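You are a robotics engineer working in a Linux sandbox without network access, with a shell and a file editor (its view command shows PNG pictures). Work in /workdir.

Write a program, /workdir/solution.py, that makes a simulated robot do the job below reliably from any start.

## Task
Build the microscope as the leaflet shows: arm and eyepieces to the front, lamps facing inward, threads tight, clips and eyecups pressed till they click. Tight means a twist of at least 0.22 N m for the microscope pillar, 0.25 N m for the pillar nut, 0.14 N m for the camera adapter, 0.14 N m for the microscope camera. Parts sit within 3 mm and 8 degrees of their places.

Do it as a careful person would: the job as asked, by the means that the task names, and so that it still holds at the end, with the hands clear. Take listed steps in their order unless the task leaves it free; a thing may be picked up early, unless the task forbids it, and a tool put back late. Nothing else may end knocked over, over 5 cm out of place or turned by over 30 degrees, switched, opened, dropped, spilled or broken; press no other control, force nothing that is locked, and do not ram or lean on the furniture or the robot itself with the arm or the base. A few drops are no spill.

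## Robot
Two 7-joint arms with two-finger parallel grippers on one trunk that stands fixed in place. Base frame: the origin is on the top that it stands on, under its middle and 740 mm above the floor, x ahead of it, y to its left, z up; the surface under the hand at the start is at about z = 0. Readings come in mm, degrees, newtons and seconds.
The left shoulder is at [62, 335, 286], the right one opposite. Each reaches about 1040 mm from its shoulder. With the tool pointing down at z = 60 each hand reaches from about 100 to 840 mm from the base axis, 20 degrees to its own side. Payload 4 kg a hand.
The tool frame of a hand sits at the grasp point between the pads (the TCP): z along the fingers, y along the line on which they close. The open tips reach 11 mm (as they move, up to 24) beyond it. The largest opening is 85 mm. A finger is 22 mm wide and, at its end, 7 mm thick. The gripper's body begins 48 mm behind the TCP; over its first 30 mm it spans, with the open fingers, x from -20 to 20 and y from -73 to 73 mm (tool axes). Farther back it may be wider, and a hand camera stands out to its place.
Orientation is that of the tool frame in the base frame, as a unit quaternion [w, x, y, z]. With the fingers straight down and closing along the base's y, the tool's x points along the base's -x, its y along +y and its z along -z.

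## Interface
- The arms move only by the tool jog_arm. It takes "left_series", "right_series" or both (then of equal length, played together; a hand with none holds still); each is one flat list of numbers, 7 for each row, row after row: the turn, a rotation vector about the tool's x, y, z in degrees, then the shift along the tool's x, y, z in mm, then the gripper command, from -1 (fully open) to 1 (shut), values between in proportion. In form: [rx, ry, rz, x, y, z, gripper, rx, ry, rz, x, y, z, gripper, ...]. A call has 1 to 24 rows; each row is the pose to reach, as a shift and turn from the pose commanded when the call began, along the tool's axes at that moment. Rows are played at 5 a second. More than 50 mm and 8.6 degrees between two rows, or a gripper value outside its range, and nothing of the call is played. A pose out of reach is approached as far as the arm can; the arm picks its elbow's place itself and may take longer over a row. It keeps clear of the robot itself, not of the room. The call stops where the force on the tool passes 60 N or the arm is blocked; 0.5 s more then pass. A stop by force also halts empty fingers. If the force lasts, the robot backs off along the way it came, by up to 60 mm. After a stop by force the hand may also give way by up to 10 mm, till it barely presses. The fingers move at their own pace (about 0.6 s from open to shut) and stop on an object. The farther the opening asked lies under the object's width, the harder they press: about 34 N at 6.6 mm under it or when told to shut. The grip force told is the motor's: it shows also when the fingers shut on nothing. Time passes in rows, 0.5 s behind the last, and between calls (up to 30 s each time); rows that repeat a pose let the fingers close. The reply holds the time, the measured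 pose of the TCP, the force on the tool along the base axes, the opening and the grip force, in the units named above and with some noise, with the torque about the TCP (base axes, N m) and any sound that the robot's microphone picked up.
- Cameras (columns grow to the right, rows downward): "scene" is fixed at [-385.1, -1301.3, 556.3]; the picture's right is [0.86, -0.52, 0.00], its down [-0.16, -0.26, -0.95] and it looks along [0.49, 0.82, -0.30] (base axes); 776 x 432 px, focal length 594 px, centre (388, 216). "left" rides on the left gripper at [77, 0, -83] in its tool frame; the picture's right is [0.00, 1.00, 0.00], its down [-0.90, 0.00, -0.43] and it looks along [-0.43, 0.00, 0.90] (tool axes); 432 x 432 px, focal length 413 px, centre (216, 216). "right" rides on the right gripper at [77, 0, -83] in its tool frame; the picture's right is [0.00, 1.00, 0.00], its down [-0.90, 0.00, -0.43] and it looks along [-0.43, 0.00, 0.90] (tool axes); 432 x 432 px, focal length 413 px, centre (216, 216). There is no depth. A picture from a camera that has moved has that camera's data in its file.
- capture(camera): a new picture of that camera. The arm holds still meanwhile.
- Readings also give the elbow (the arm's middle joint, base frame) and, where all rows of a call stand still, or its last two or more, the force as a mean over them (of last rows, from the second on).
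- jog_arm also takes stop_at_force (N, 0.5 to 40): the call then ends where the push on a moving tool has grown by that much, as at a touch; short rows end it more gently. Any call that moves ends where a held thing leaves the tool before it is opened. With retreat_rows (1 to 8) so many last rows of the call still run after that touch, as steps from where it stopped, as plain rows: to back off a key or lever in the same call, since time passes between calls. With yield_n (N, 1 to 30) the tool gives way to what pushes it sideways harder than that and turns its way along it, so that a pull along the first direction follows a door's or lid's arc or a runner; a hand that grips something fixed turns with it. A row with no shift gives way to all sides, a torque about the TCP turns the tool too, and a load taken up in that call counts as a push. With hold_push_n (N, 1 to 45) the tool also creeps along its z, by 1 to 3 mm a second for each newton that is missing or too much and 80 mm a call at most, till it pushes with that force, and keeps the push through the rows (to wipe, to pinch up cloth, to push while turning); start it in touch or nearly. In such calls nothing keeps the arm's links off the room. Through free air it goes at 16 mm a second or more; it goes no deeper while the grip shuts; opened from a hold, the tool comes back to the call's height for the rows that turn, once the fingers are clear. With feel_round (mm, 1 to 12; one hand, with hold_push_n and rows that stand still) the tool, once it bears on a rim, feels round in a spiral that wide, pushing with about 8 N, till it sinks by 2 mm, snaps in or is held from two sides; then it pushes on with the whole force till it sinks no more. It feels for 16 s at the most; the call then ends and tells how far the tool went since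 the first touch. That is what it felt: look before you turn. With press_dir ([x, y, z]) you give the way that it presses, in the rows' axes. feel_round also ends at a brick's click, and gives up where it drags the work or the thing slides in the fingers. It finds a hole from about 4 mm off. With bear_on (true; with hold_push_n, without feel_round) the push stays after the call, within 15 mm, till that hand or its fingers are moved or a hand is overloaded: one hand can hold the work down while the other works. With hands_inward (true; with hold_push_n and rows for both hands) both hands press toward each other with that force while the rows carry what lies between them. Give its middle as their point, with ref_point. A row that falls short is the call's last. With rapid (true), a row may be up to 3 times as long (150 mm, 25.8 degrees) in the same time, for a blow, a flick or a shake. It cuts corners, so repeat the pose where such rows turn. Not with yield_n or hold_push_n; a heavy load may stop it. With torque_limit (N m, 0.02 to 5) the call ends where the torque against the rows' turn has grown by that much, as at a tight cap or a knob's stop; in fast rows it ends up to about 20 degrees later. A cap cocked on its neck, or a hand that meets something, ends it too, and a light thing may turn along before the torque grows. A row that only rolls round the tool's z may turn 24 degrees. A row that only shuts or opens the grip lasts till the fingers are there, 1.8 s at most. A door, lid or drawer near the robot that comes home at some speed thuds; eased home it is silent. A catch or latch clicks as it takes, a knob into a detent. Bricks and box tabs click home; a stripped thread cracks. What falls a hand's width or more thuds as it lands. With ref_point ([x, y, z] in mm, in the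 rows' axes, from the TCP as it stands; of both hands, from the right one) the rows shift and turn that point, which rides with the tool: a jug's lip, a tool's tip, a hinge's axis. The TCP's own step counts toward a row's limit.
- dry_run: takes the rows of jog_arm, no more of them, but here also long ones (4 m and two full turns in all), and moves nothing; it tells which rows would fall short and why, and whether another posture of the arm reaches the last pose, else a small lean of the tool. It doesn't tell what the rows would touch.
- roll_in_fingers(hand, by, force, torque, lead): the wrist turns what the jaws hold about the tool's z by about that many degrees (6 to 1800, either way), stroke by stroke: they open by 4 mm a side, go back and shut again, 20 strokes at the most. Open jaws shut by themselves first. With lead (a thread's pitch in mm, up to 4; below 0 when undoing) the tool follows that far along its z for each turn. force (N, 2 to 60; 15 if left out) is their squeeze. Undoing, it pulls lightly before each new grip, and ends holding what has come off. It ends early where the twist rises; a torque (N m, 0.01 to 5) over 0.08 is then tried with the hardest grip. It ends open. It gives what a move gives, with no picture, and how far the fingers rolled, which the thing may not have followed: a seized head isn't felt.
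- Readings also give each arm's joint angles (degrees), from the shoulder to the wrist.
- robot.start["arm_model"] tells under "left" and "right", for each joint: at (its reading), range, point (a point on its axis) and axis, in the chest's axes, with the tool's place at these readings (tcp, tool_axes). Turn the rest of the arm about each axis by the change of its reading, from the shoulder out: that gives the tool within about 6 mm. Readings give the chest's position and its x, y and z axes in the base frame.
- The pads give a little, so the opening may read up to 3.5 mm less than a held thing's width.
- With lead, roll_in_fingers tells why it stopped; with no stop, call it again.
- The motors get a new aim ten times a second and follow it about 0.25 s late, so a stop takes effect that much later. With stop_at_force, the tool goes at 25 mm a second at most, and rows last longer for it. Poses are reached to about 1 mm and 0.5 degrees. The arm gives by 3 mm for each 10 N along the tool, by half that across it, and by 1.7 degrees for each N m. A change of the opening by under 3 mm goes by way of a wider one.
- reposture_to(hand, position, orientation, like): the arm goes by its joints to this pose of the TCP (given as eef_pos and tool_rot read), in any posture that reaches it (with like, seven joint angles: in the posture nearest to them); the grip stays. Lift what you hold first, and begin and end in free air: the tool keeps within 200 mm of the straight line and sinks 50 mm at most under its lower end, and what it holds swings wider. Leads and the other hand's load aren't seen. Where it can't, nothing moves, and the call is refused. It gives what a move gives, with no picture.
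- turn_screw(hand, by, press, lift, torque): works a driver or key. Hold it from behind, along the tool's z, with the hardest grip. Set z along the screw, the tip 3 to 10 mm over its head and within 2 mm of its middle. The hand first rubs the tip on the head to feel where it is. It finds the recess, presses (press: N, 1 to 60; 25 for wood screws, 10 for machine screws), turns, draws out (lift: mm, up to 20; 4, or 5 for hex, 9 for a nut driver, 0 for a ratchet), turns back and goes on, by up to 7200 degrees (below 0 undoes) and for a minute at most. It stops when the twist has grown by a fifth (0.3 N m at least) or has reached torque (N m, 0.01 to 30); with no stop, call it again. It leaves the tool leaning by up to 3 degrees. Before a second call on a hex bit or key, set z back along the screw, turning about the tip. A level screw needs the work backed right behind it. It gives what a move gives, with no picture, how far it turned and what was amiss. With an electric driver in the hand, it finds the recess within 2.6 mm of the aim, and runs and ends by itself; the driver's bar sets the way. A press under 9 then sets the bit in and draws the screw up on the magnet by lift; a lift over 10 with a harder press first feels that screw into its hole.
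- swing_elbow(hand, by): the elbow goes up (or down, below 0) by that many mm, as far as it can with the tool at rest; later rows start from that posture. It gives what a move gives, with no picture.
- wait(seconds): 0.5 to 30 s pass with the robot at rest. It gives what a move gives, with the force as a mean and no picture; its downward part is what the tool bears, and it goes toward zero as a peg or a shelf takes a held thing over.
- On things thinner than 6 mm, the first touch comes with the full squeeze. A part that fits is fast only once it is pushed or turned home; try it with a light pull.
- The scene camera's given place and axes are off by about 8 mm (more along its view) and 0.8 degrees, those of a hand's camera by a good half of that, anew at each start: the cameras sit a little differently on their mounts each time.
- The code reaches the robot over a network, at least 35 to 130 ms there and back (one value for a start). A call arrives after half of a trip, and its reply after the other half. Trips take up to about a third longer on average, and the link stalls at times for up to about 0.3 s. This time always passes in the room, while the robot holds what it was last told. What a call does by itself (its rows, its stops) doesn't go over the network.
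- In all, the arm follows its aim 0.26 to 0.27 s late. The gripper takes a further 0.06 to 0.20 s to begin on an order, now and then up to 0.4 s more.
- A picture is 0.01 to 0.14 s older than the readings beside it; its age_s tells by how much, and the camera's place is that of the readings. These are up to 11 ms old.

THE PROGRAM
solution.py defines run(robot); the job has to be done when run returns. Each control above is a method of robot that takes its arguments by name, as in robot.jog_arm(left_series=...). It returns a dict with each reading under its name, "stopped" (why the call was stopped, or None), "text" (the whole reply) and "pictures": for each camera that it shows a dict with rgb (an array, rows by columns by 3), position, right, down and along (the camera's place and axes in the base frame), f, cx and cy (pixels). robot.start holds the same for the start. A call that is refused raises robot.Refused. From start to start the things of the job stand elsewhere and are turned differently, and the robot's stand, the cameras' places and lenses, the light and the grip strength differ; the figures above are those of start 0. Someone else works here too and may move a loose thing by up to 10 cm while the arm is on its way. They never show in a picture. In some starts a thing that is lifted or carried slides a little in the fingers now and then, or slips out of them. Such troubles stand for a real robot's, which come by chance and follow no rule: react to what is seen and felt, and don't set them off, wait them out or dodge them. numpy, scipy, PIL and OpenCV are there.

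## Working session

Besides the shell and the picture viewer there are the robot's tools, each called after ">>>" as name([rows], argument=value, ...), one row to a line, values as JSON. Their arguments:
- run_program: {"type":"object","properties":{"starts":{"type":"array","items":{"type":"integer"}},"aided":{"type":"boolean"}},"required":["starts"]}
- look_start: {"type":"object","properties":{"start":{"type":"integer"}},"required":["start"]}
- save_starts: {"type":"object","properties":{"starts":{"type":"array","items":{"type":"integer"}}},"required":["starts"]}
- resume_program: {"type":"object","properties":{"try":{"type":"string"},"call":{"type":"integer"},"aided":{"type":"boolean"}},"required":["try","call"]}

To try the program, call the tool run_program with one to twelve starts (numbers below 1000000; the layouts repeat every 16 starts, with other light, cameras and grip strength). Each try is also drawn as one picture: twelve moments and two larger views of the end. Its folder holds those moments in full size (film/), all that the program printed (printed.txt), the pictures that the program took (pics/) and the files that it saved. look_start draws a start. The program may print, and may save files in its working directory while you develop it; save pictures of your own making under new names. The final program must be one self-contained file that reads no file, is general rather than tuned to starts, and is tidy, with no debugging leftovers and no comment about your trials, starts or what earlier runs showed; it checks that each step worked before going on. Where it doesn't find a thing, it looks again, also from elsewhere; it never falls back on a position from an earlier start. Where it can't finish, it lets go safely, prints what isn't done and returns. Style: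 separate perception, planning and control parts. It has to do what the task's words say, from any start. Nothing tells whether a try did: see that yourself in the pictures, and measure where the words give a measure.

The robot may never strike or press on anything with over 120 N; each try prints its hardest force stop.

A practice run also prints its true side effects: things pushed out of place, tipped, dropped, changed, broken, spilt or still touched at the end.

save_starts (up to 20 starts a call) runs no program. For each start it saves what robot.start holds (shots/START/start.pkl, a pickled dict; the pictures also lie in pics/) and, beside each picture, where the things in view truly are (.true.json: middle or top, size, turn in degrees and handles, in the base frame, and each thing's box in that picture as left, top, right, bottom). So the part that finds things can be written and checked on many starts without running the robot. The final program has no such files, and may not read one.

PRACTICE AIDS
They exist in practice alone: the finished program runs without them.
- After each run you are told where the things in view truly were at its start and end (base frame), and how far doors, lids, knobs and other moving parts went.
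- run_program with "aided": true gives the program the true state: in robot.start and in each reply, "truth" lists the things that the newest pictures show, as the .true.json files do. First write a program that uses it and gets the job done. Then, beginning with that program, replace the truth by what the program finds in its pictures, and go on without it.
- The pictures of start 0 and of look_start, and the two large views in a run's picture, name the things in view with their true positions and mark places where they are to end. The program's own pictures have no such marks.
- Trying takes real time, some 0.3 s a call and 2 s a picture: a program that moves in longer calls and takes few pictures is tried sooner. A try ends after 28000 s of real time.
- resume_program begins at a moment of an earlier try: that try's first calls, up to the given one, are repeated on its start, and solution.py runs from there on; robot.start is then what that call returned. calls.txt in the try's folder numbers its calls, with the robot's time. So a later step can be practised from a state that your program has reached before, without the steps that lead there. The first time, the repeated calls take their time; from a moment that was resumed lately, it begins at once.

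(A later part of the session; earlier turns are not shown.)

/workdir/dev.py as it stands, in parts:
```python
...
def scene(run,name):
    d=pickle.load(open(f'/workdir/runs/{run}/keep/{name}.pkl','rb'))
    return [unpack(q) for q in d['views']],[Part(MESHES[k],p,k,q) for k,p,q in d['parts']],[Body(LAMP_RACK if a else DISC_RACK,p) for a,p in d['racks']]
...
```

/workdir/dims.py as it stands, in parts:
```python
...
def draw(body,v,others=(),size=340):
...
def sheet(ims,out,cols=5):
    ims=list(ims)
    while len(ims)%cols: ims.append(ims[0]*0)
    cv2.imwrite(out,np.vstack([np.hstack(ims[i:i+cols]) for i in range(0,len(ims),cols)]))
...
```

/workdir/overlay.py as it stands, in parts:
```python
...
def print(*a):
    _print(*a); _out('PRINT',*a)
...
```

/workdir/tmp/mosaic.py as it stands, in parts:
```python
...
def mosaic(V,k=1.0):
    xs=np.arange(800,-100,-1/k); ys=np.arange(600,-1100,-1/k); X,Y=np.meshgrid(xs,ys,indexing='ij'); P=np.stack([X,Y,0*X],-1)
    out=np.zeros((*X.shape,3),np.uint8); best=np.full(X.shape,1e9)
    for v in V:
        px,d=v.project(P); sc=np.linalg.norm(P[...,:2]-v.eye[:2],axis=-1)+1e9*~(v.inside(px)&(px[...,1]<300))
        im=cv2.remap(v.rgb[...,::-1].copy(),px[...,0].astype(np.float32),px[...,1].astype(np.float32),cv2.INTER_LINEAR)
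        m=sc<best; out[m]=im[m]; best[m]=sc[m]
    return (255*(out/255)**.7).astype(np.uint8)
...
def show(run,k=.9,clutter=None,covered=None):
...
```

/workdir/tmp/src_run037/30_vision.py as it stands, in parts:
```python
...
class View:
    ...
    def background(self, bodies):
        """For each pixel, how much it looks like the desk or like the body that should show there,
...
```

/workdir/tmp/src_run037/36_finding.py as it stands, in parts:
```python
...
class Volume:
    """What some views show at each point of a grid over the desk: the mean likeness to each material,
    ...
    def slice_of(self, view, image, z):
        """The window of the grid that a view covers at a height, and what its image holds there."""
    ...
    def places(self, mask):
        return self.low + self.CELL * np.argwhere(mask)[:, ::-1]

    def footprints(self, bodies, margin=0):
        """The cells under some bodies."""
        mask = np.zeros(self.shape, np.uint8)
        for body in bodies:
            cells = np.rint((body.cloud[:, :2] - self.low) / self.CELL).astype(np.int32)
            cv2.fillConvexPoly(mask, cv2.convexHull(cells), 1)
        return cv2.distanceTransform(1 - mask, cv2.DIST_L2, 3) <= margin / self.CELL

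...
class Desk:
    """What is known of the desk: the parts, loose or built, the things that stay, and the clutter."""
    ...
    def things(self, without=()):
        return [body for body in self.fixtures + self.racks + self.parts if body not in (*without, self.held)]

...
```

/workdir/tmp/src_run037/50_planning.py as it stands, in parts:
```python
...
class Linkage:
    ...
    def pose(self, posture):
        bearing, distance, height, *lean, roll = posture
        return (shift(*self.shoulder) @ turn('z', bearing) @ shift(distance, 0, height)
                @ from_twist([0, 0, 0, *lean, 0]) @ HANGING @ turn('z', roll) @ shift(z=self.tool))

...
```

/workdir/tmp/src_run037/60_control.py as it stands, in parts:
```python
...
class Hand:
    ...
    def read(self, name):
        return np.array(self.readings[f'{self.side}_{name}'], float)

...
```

View /workdir/tmp/a.png

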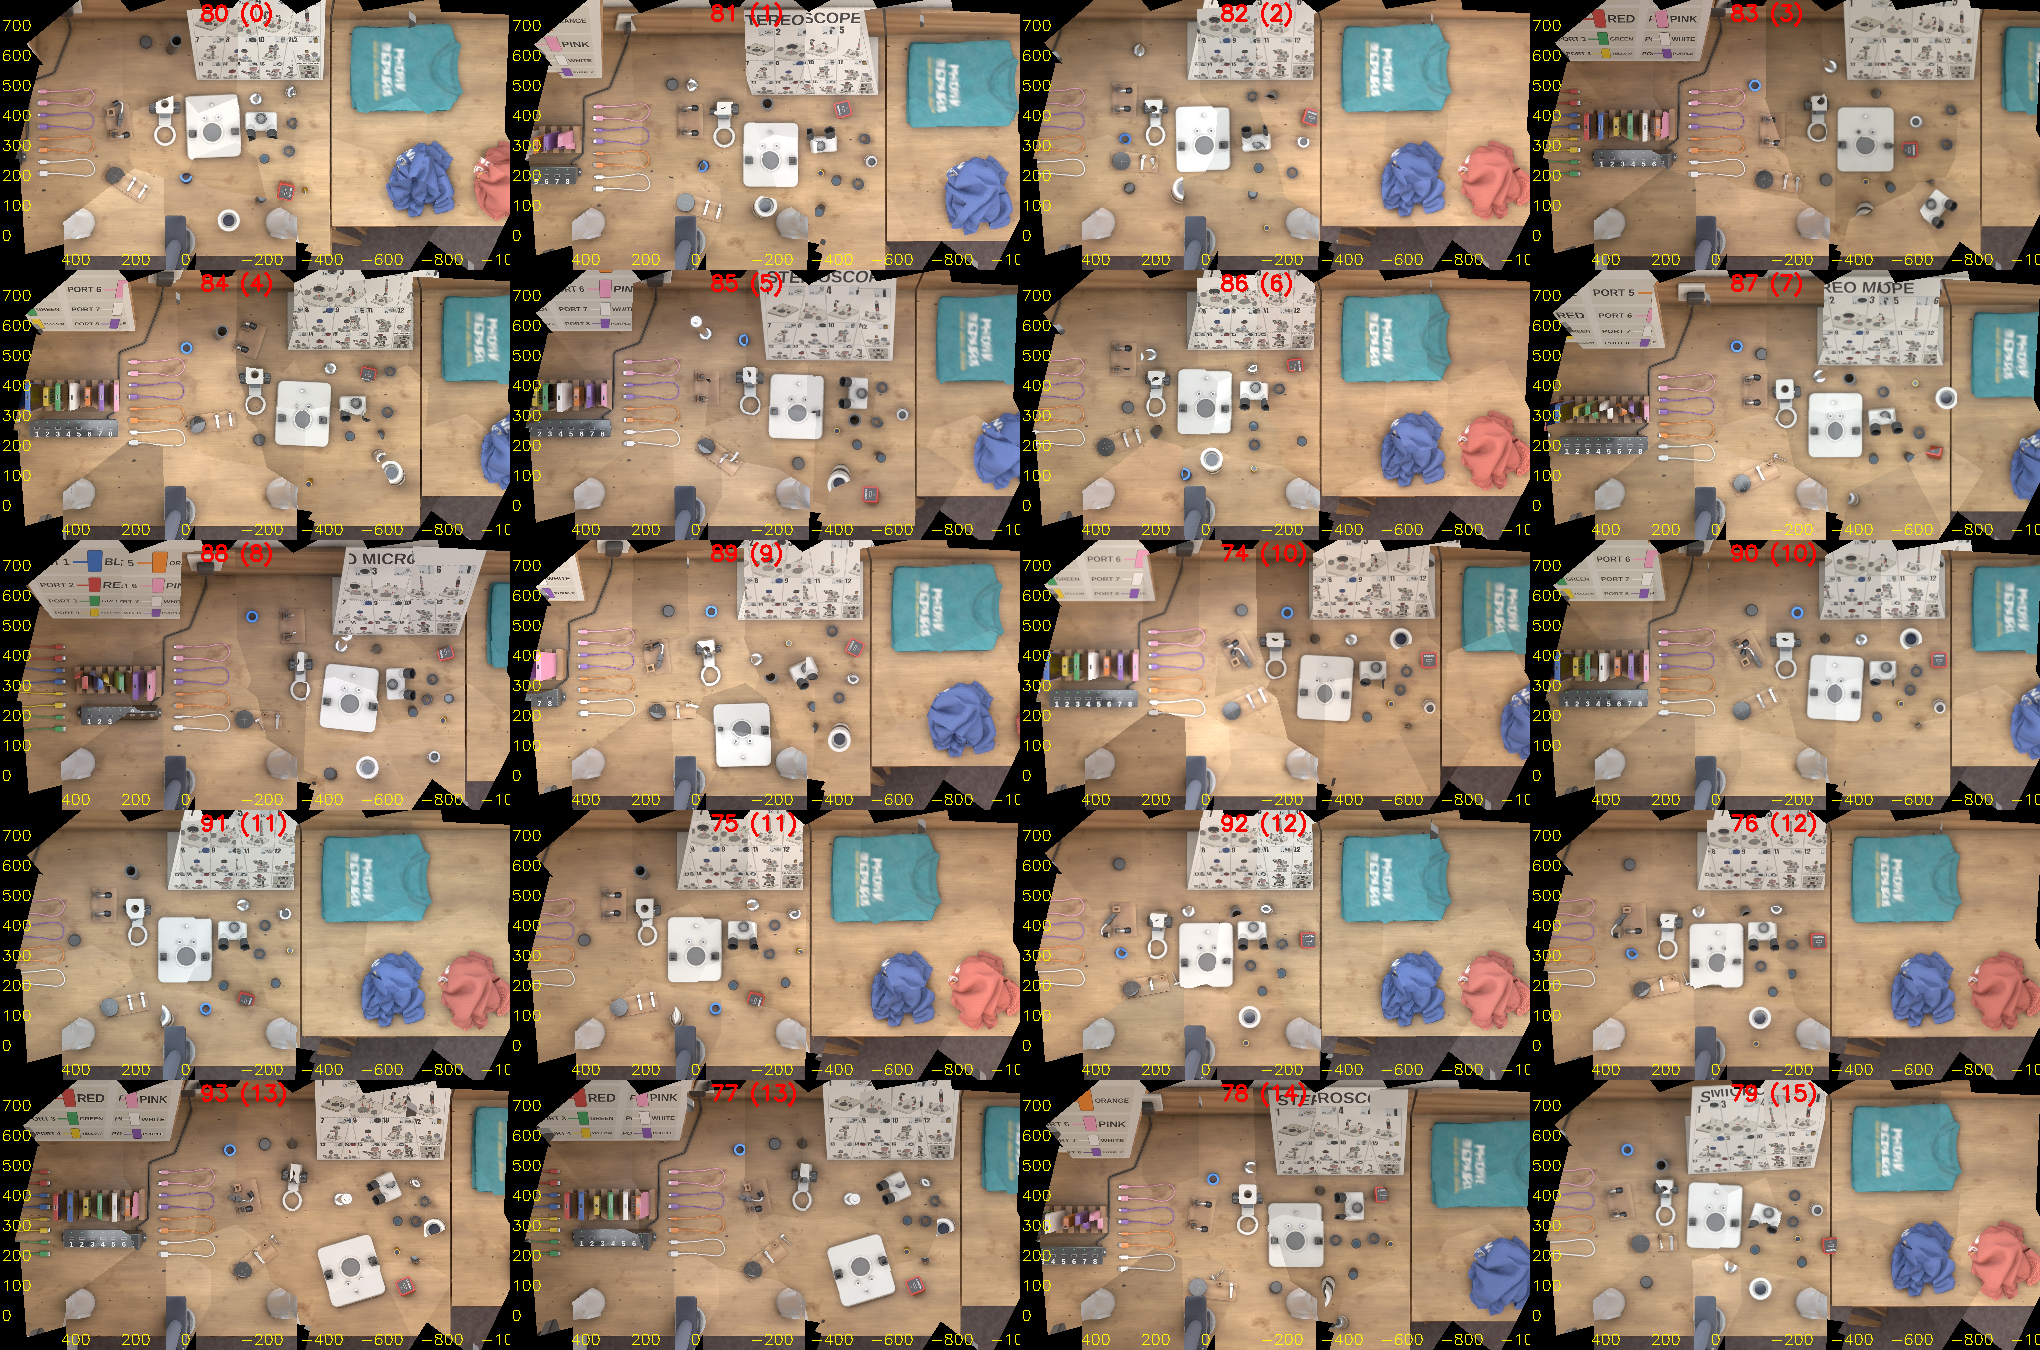

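```bash
cd /workdir; export OMP_NUM_THREADS=1; cat > tmp/cl1.py <<'EOF'
exec(open('/workdir/tmp/mosaic.py').read().split("if __name__")[0])
def load(run):
    name=sorted(glob.glob(f'/workdir/runs/{run}/keep/s*.pkl'))[0].split('/')[-1][:-4]
    V,parts,racks=scene(run,name); D=Desk([np.array([62,335,286]),np.array([62,-335,286])]); D.parts,D.racks=parts,racks
    return V,D
def disk(r): return cv2.getStructuringElement(cv2.MORPH_ELLIPSE,(2*r+1,2*r+1))
if __name__=='__main__':
    V,D=load(sys.argv[1]); ims=[]
    for v in V[:10]:
        clear,h=v.background(D.things()); m=(clear<128).astype(np.uint8)
        o=cv2.morphologyEx(m,cv2.MORPH_OPEN,disk(4)); c=cv2.morphologyEx(o,cv2.MORPH_CLOSE,disk(20))
        im=(255*(v.rgb[...,::-1]/255)**.7).astype(np.uint8); ims.append(im.copy())
    for v in V[:10]:
        clear,h=v.background(D.things()); m=(clear<128).astype(np.uint8)
        o=cv2.morphologyEx(m,cv2.MORPH_OPEN,disk(4)); c=cv2.morphologyEx(o,cv2.MORPH_CLOSE,disk(20))
        ims.append(np.dstack([m,o,c])*255)
    sheet(ims[:5]+ims[10:15]+ims[5:10]+ims[15:])
EOF
python3 tmp/cl1.py 037_start93
```

```text
(no output)
```

View /workdir/tmp/a.png

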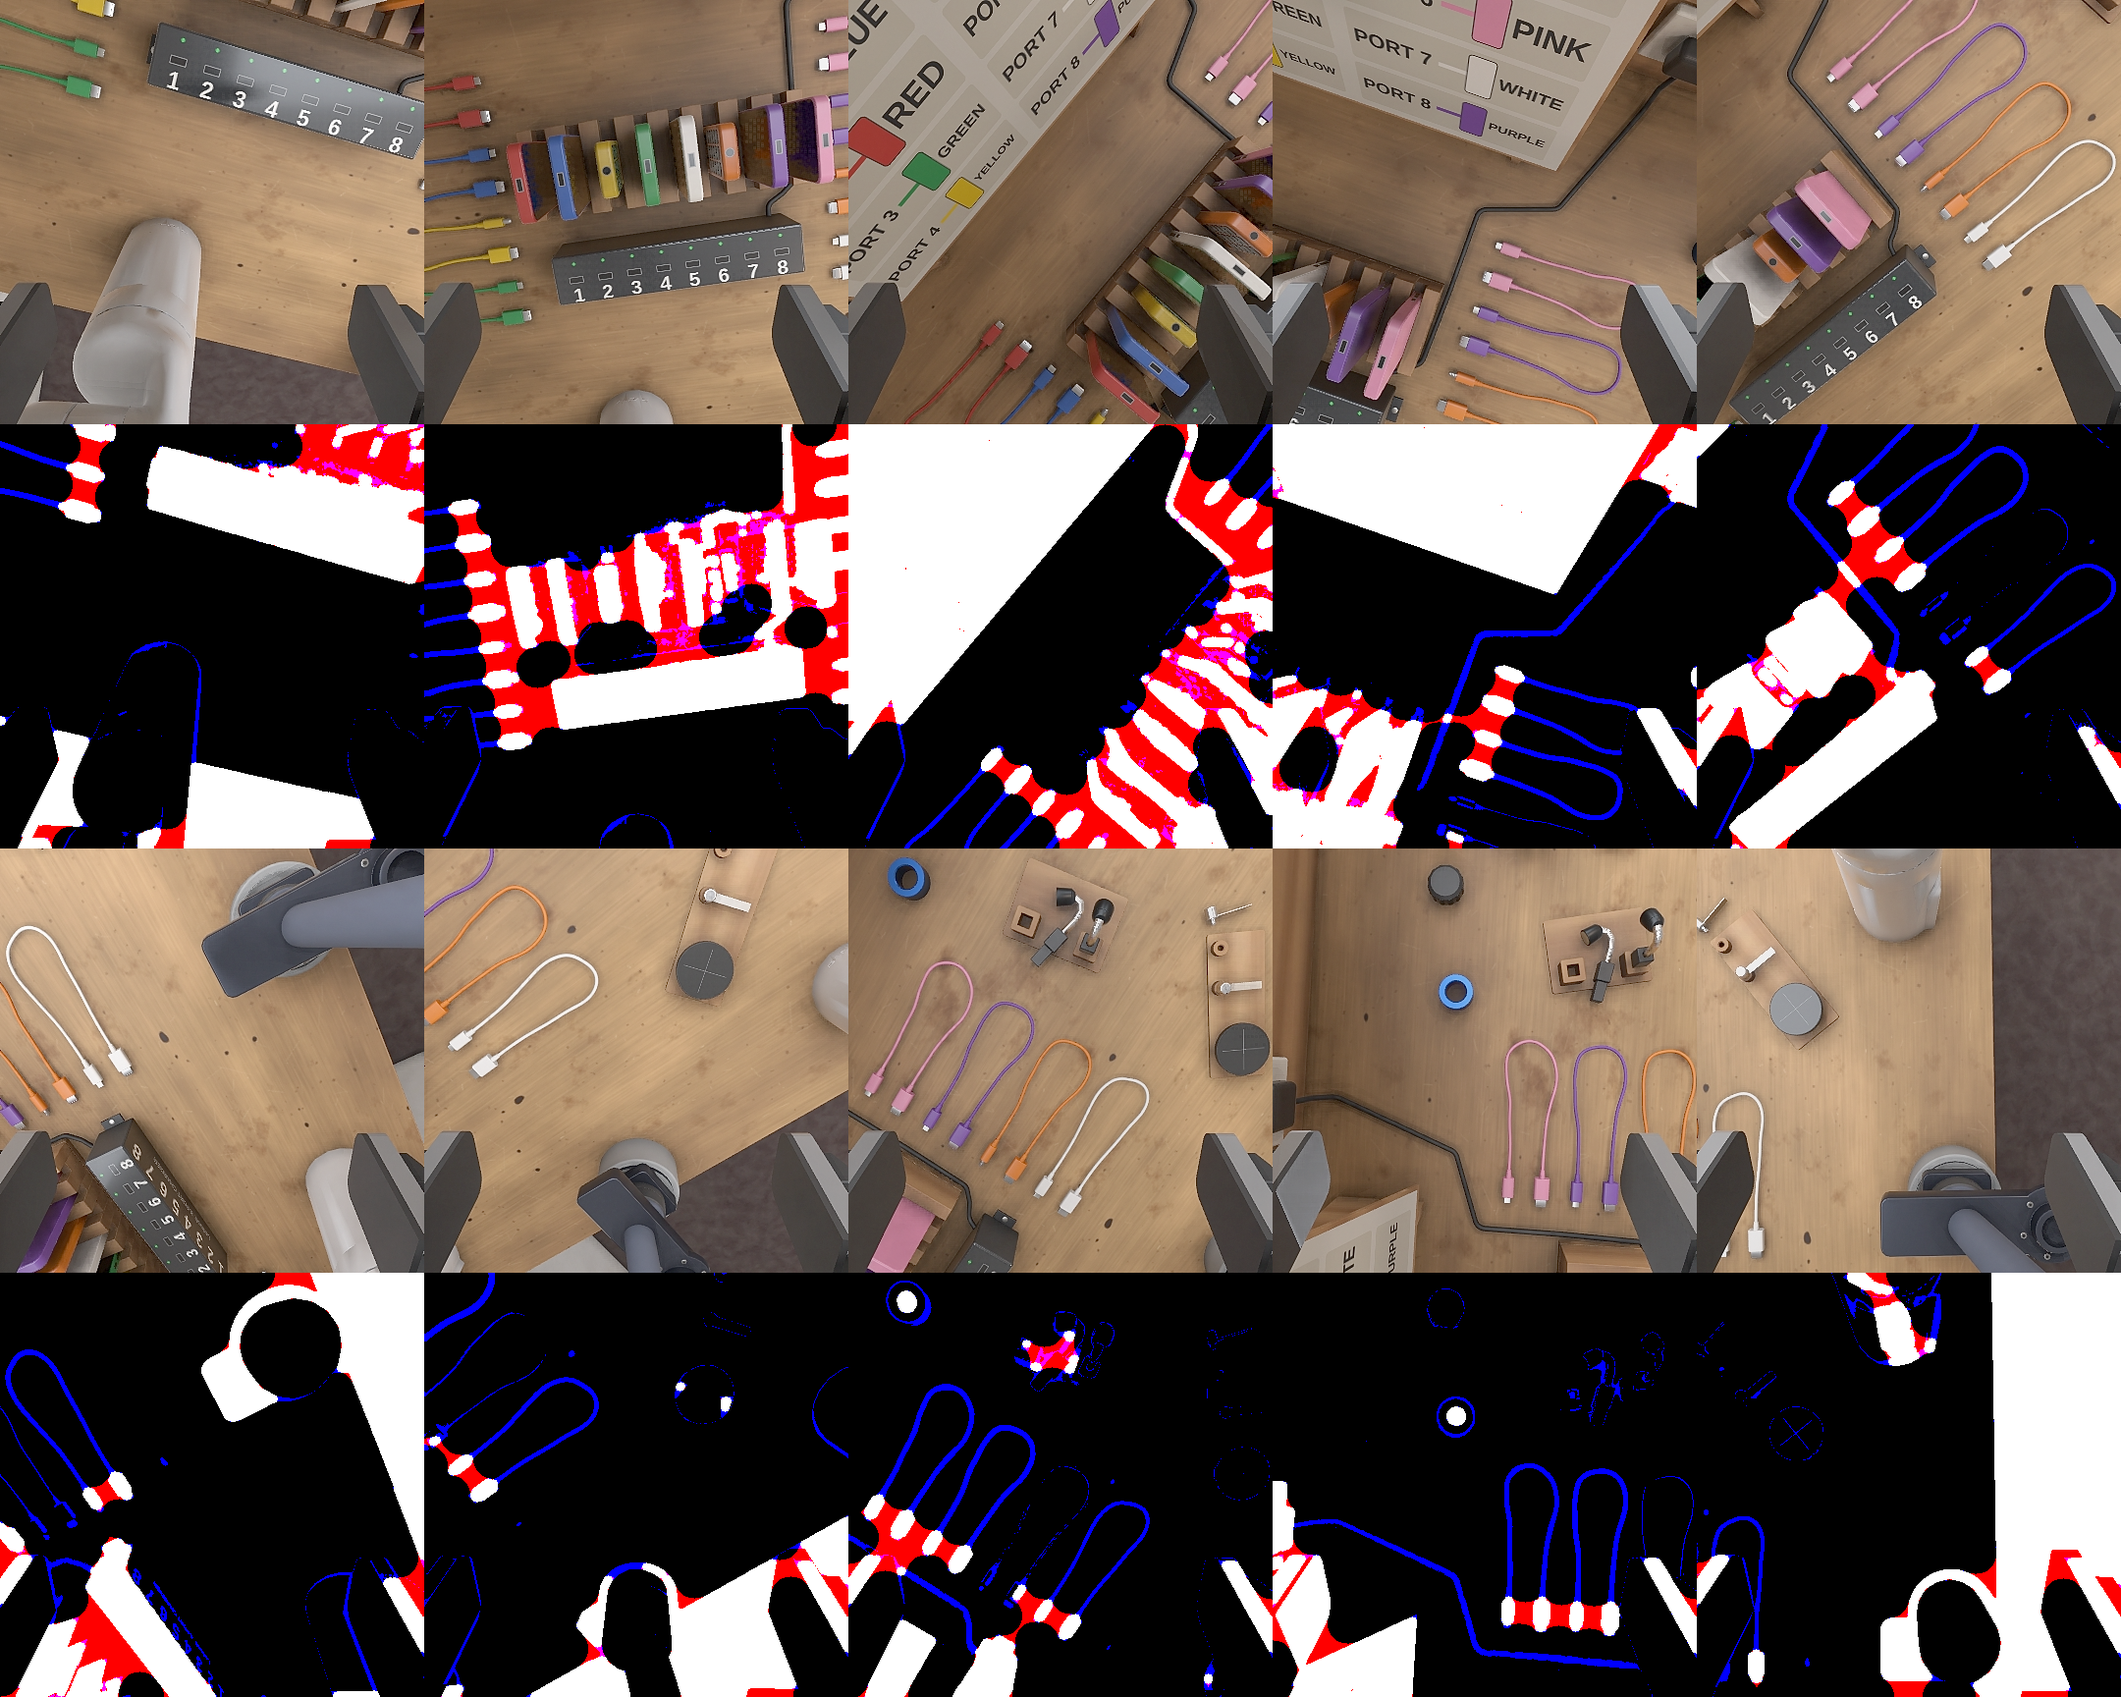

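```bash
cd /workdir; export OMP_NUM_THREADS=1; cat > tmp/cl2.py <<'EOF'
exec(open('/workdir/tmp/cl1.py').read().split("if __name__==")[0])
def clutter2(V,known,foot=.55,col=.6):
    vol=Volume.__new__(Volume); vol.low=Desk.LOW.astype(float); vol.shape=tuple(np.ceil((Desk.HIGH-vol.low)[::-1]/3).astype(int))
    ims=[]
    for v in V:
        clear,h=v.background(known); m=((clear<128)&(h==0)).astype(np.uint8)
        c=cv2.morphologyEx(cv2.morphologyEx(m,cv2.MORPH_OPEN,disk(4)),cv2.MORPH_CLOSE,disk(20))
        ims.append((np.dstack([c*255,np.full_like(c,255)]),h))
    share=[]
    for z in np.arange(0,300,10):
        t=np.zeros((*vol.shape,2),np.float32)
        for v,(im,h) in zip(V,ims):
            w,val=vol.slice_of(v,cv2.copyTo(im,(h<z+4).astype(np.uint8)),z)
            if val is not None: t[w]+=val
        share.append((t[...,0]+1)/(t[...,1]+1))
        if z==0: seen=t[...,1]>200
    share=np.array(share)
    # height with the best balance of votes under it
    gain=np.cumsum(share-col,0); H=(gain.argmax(0)+1)*10*(gain.max(0)>0)
    bulky=(share[0]>foot)&seen&~vol.footprints(known,12)
    bulky=cv2.morphologyEx(bulky.astype(np.uint8),cv2.MORPH_OPEN,np.ones((4,4),np.uint8))
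    H=H*bulky; sp=np.zeros(vol.shape,bool); sp[::2,::2]=True
    m=sp&(H>0)
    return np.c_[vol.places(m),H[m]]
if __name__=='__main__':
  ims=[]
  for r in sys.argv[1:]:
    V,D=load(r)
    for foot,col in((.45,.6),(.45,.75)):
        t=time.time(); c=clutter2(V,D.things(),foot,col); ims.append(show(r,.55,c,np.zeros((0,2)))[1])
  sheet(ims,cols=2)
EOF
python3 tmp/cl2.py 037_start93 037_start88 037_start87 036_start83
```

```text
(no output)
```

View /workdir/tmp/a.png

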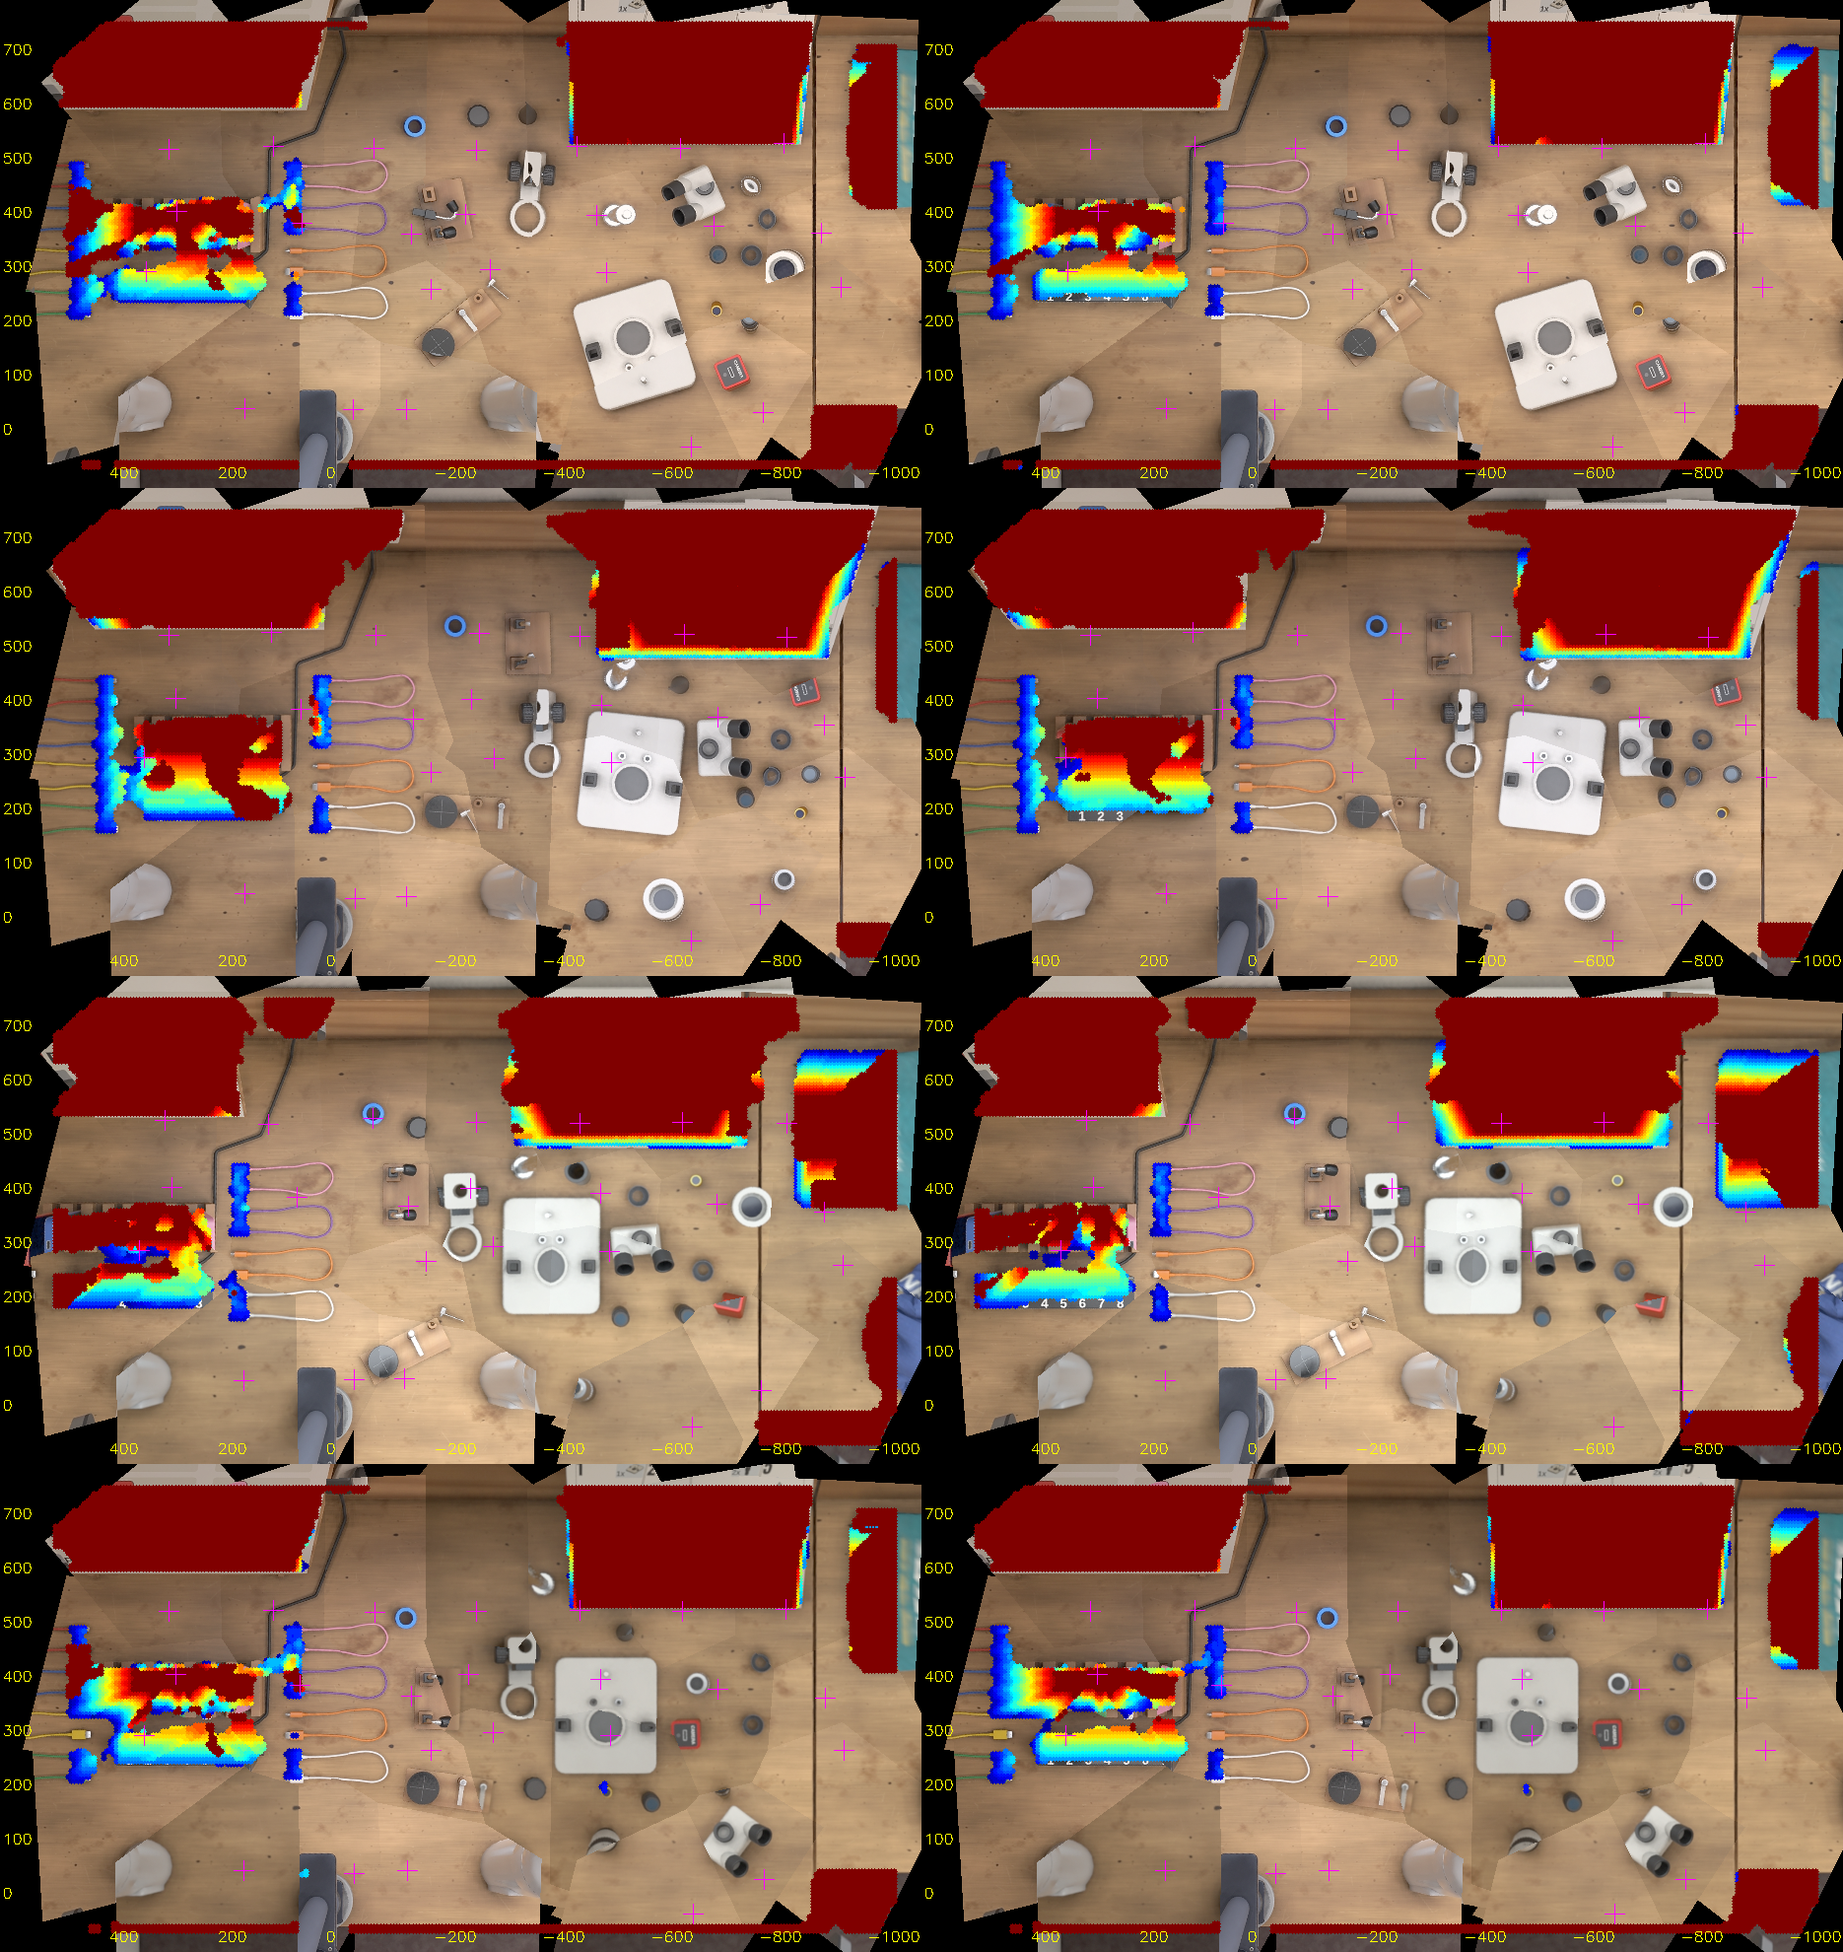

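```bash
cd /workdir; export OMP_NUM_THREADS=1; grep -v '^ *[0-9]* *[0-9]*   \(force\)' runs/037_start91/log.txt | cut -c1-200 | sed -n '/fit the second clip/,$p' | head -30; cat t5.py; ls runs/037_start91/keep | tail -22; cat > tmp/v.py <<'EOF'
exec(open('/workdir/dev.py').read())
n=sorted(glob.glob('/workdir/runs/037_start91/keep/s*.pkl'))[-1].split('/')[-1][:-4]
V,parts,racks=scene('037_start91',n); c=[p for p in parts if p.kind=='clip'][-1]
sheet([cv2.resize(v.rgb[...,::-1],(510,510)) for v in V]+[cv2.resize(draw(c,v),(510,510)) for v in V],cols=3)
print(c.pose.round(2))
EOF
python3 tmp/v.py
```

```text
 269    324 ===== fit the second clip real 458 cpu 28
 272    324 plan clip right grip 0 tilt 0 az 30 len 7.70 cost 1.40
 277    329 seen clip [ 0.27 -0.33 -0.   -0.   -0.    0.09] 0.88 k0277_13
 290    342 grip 11.70 30.5 [ 0.14 -0.12 -0.17] [ 0.08 -0.73 -0.38  0.16 -0.43  0.04]
 292    343 in hand [-0.19 -0.27  0.16 -0.03  0.07  0.03] 0.62 k0292_14
 298    350 PRINT Trying to fit the second clip: the clip has slipped out of the fingers.
 325    383 in guide [-3.18  7.62  0.   -0.   -0.   26.57] 0.35 k0325_15
 325    383 relief clip [302.76  25.39  26.04] 164.69 0.71 0.45 k0325_16
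 347    431 parts; missing [] racks 2 cpu 45 clip 316,31,39 L165 q0.76
 347    431 plan NONE
 347    431 plan NONE
 347    431 plan NONE
 347    431 plan NONE
 347    431 PRINT Trying to fit the second clip: no hand can bring the clip to its place.
 367    469 parts; missing [] racks 2 cpu 51 clip 316,31,39 L165 q0.76
 367    469 plan NONE
 367    469 plan NONE
 367    469 plan NONE
 367    469 plan NONE
 367    469 PRINT Trying to fit the second clip: no hand can bring the clip to its place.
 388    508 parts; missing [] racks 2 cpu 57 clip 316,31,39 L165 q0.76
 388    508 plan NONE
 388    508 plan NONE
 388    508 plan NONE
 388    508 plan NONE
 388    508 PRINT Trying to fit the second clip: no hand can bring the clip to its place.
 409    549 parts; missing [] racks 2 cpu 63 clip 316,31,39 L165 q0.77
 409    549 plan NONE
 409    549 plan NONE
 409    549 plan NONE
exec(open('/workdir/dev.py').read())
def log(*a,**k): pass
def log_plan(t): pass
class R:
    Refused=KeyError
def setup(n):
    r=R(); r.start=pickle.load(open(f'/workdir/runs/{RUNS[n]}/survey.pkl','rb'))['start']; job=Job(r); D=job.desk; C=job.crew; job.twists['pillar']=.3
    d=pickle.load(open(f'/workdir/tmp/desk_{n}.pkl','rb')); D.parts=[Part(MESHES[k],p,k,q) for k,p,q in d['parts']]; D.racks=[Body(LAMP_RACK if a else DISC_RACK,p) for a,p in d['racks']]
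    for p in D.parts: p.pose=shift(z=max(-p.cloud[:,2].min(),0))@p.pose
    D.clutter,D.covered=d['clutter'],d['covered']; D.built['base']=next(p for p in D.parts if p.kind=='base'); out=[]
    for k,h in C.hands.items():
        h.readings[k+'_eef_pos']=C.parks[k][:3,3]; h.readings[k+'_tool_rot']=np.roll(Rotation.from_matrix(C.parks[k][:3,:3]).as_quat(),1); h.reaches=lambda p:True; h.robot.last_text=''
    F=job.fitter; C.inspect=lambda p:p
    def desc(t):
        g=t.start.grasp; k=t.start.station.part.kind
        return '%s%s:%d/%.1f'%(t.side[0].upper(),GRIPS[k].index(g.grip) if g.grip in GRIPS[k] else '',g.tilt,t.cost)
    def take(t):
        p=t.start.station.part; out.append(p.kind[:4]+('*' if p.lean>8 else '')+' '+desc(t)); F.hold=Hold(None,p,None,0,None)
    def put(pose): F.hold.part.pose=pose; out[-1]+='>'
    F.take,F.put_down=take,put
    rooms=C.rooms
    def rooms2(w=(),clutter=True,slack=0):
        if not clutter: out.append('!C')
        return rooms(w,clutter,slack)
    C.rooms=rooms2
    return job,out,desc
if __name__=='__main__' and 't5' in sys.argv[0]:
  for n in map(int,sys.argv[1:]):
    job,out,desc=setup(n); D=job.desk; F=job.fitter; t=time.time()
    def hold(name,grip,sweep=0):
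        p=D.built[name]; h=F.choose(partial(job.planner.hold,Station(p.pose,UP,part=p,sweep=sweep),grip),p); out.append('[%s %s]'%(name[-6:],desc(h) if h else 'NONE'))
    for st in STEPS[:int(os.environ.get('UPTO',99))]:
        seat=job.seat_of(st); job.planner.shunned.clear()
        def ins(step,spin):
            if abs(heading(spin[:3,0]))>10 and step.kind=='lamp': out[-1]+='@'
            return job.seat_of(step)@spin
        job.insert=ins; F.seat=lambda *a:None; F.let_go=lambda:None
        try: job.bring(st); part=F.hold.part
        except Trouble as e:
            out.append(st.kind+' FAIL'); c=[p for p in D.loose() if p.kind==st.kind]
            if c: part=c[0]
            else: part=Part(MESHES[st.kind],seat,st.kind); D.parts.append(part)
        if job.planner.shunned: out[-1]+='(%d)'%len(job.planner.shunned)
        part.pose=seat; D.built[st.name]=part
        if st.name=='pillar': hold('pillar',(PILLAR_FOOT,),27)
        if st.kind=='nut': hold('focus arm',GRIPS['arm'][:2],4)
    if 'UPTO' not in os.environ: hold('camera',GRIPS['camera'][:2],5); hold('focus arm',GRIPS['arm'][:2],-2)
    print(n,'%.0fs'%(time.time()-t),', '.join(out),flush=True)
k0240_11.jpg
k0240_11.pkl
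k0269_12.jpg
k0269_12.pkl
k0277_13.jpg
k0277_13.pkl
k0292_14.jpg
k0292_14.pkl
k0325_15.jpg
k0325_15.pkl
k0325_16.jpg
k0325_16.pkl
s0121.pkl
s0347.pkl
s0367.pkl
s0388.pkl
s0409.pkl
s0430.pkl
s0449.pkl
s0469.pkl
s0488.pkl
s0508.pkl
[[  0.87   0.45   0.21 316.31]
 [  0.43  -0.89   0.13  31.75]
 [  0.25  -0.02  -0.97  39.16]
 [  0.     0.     0.     1.  ]]
```

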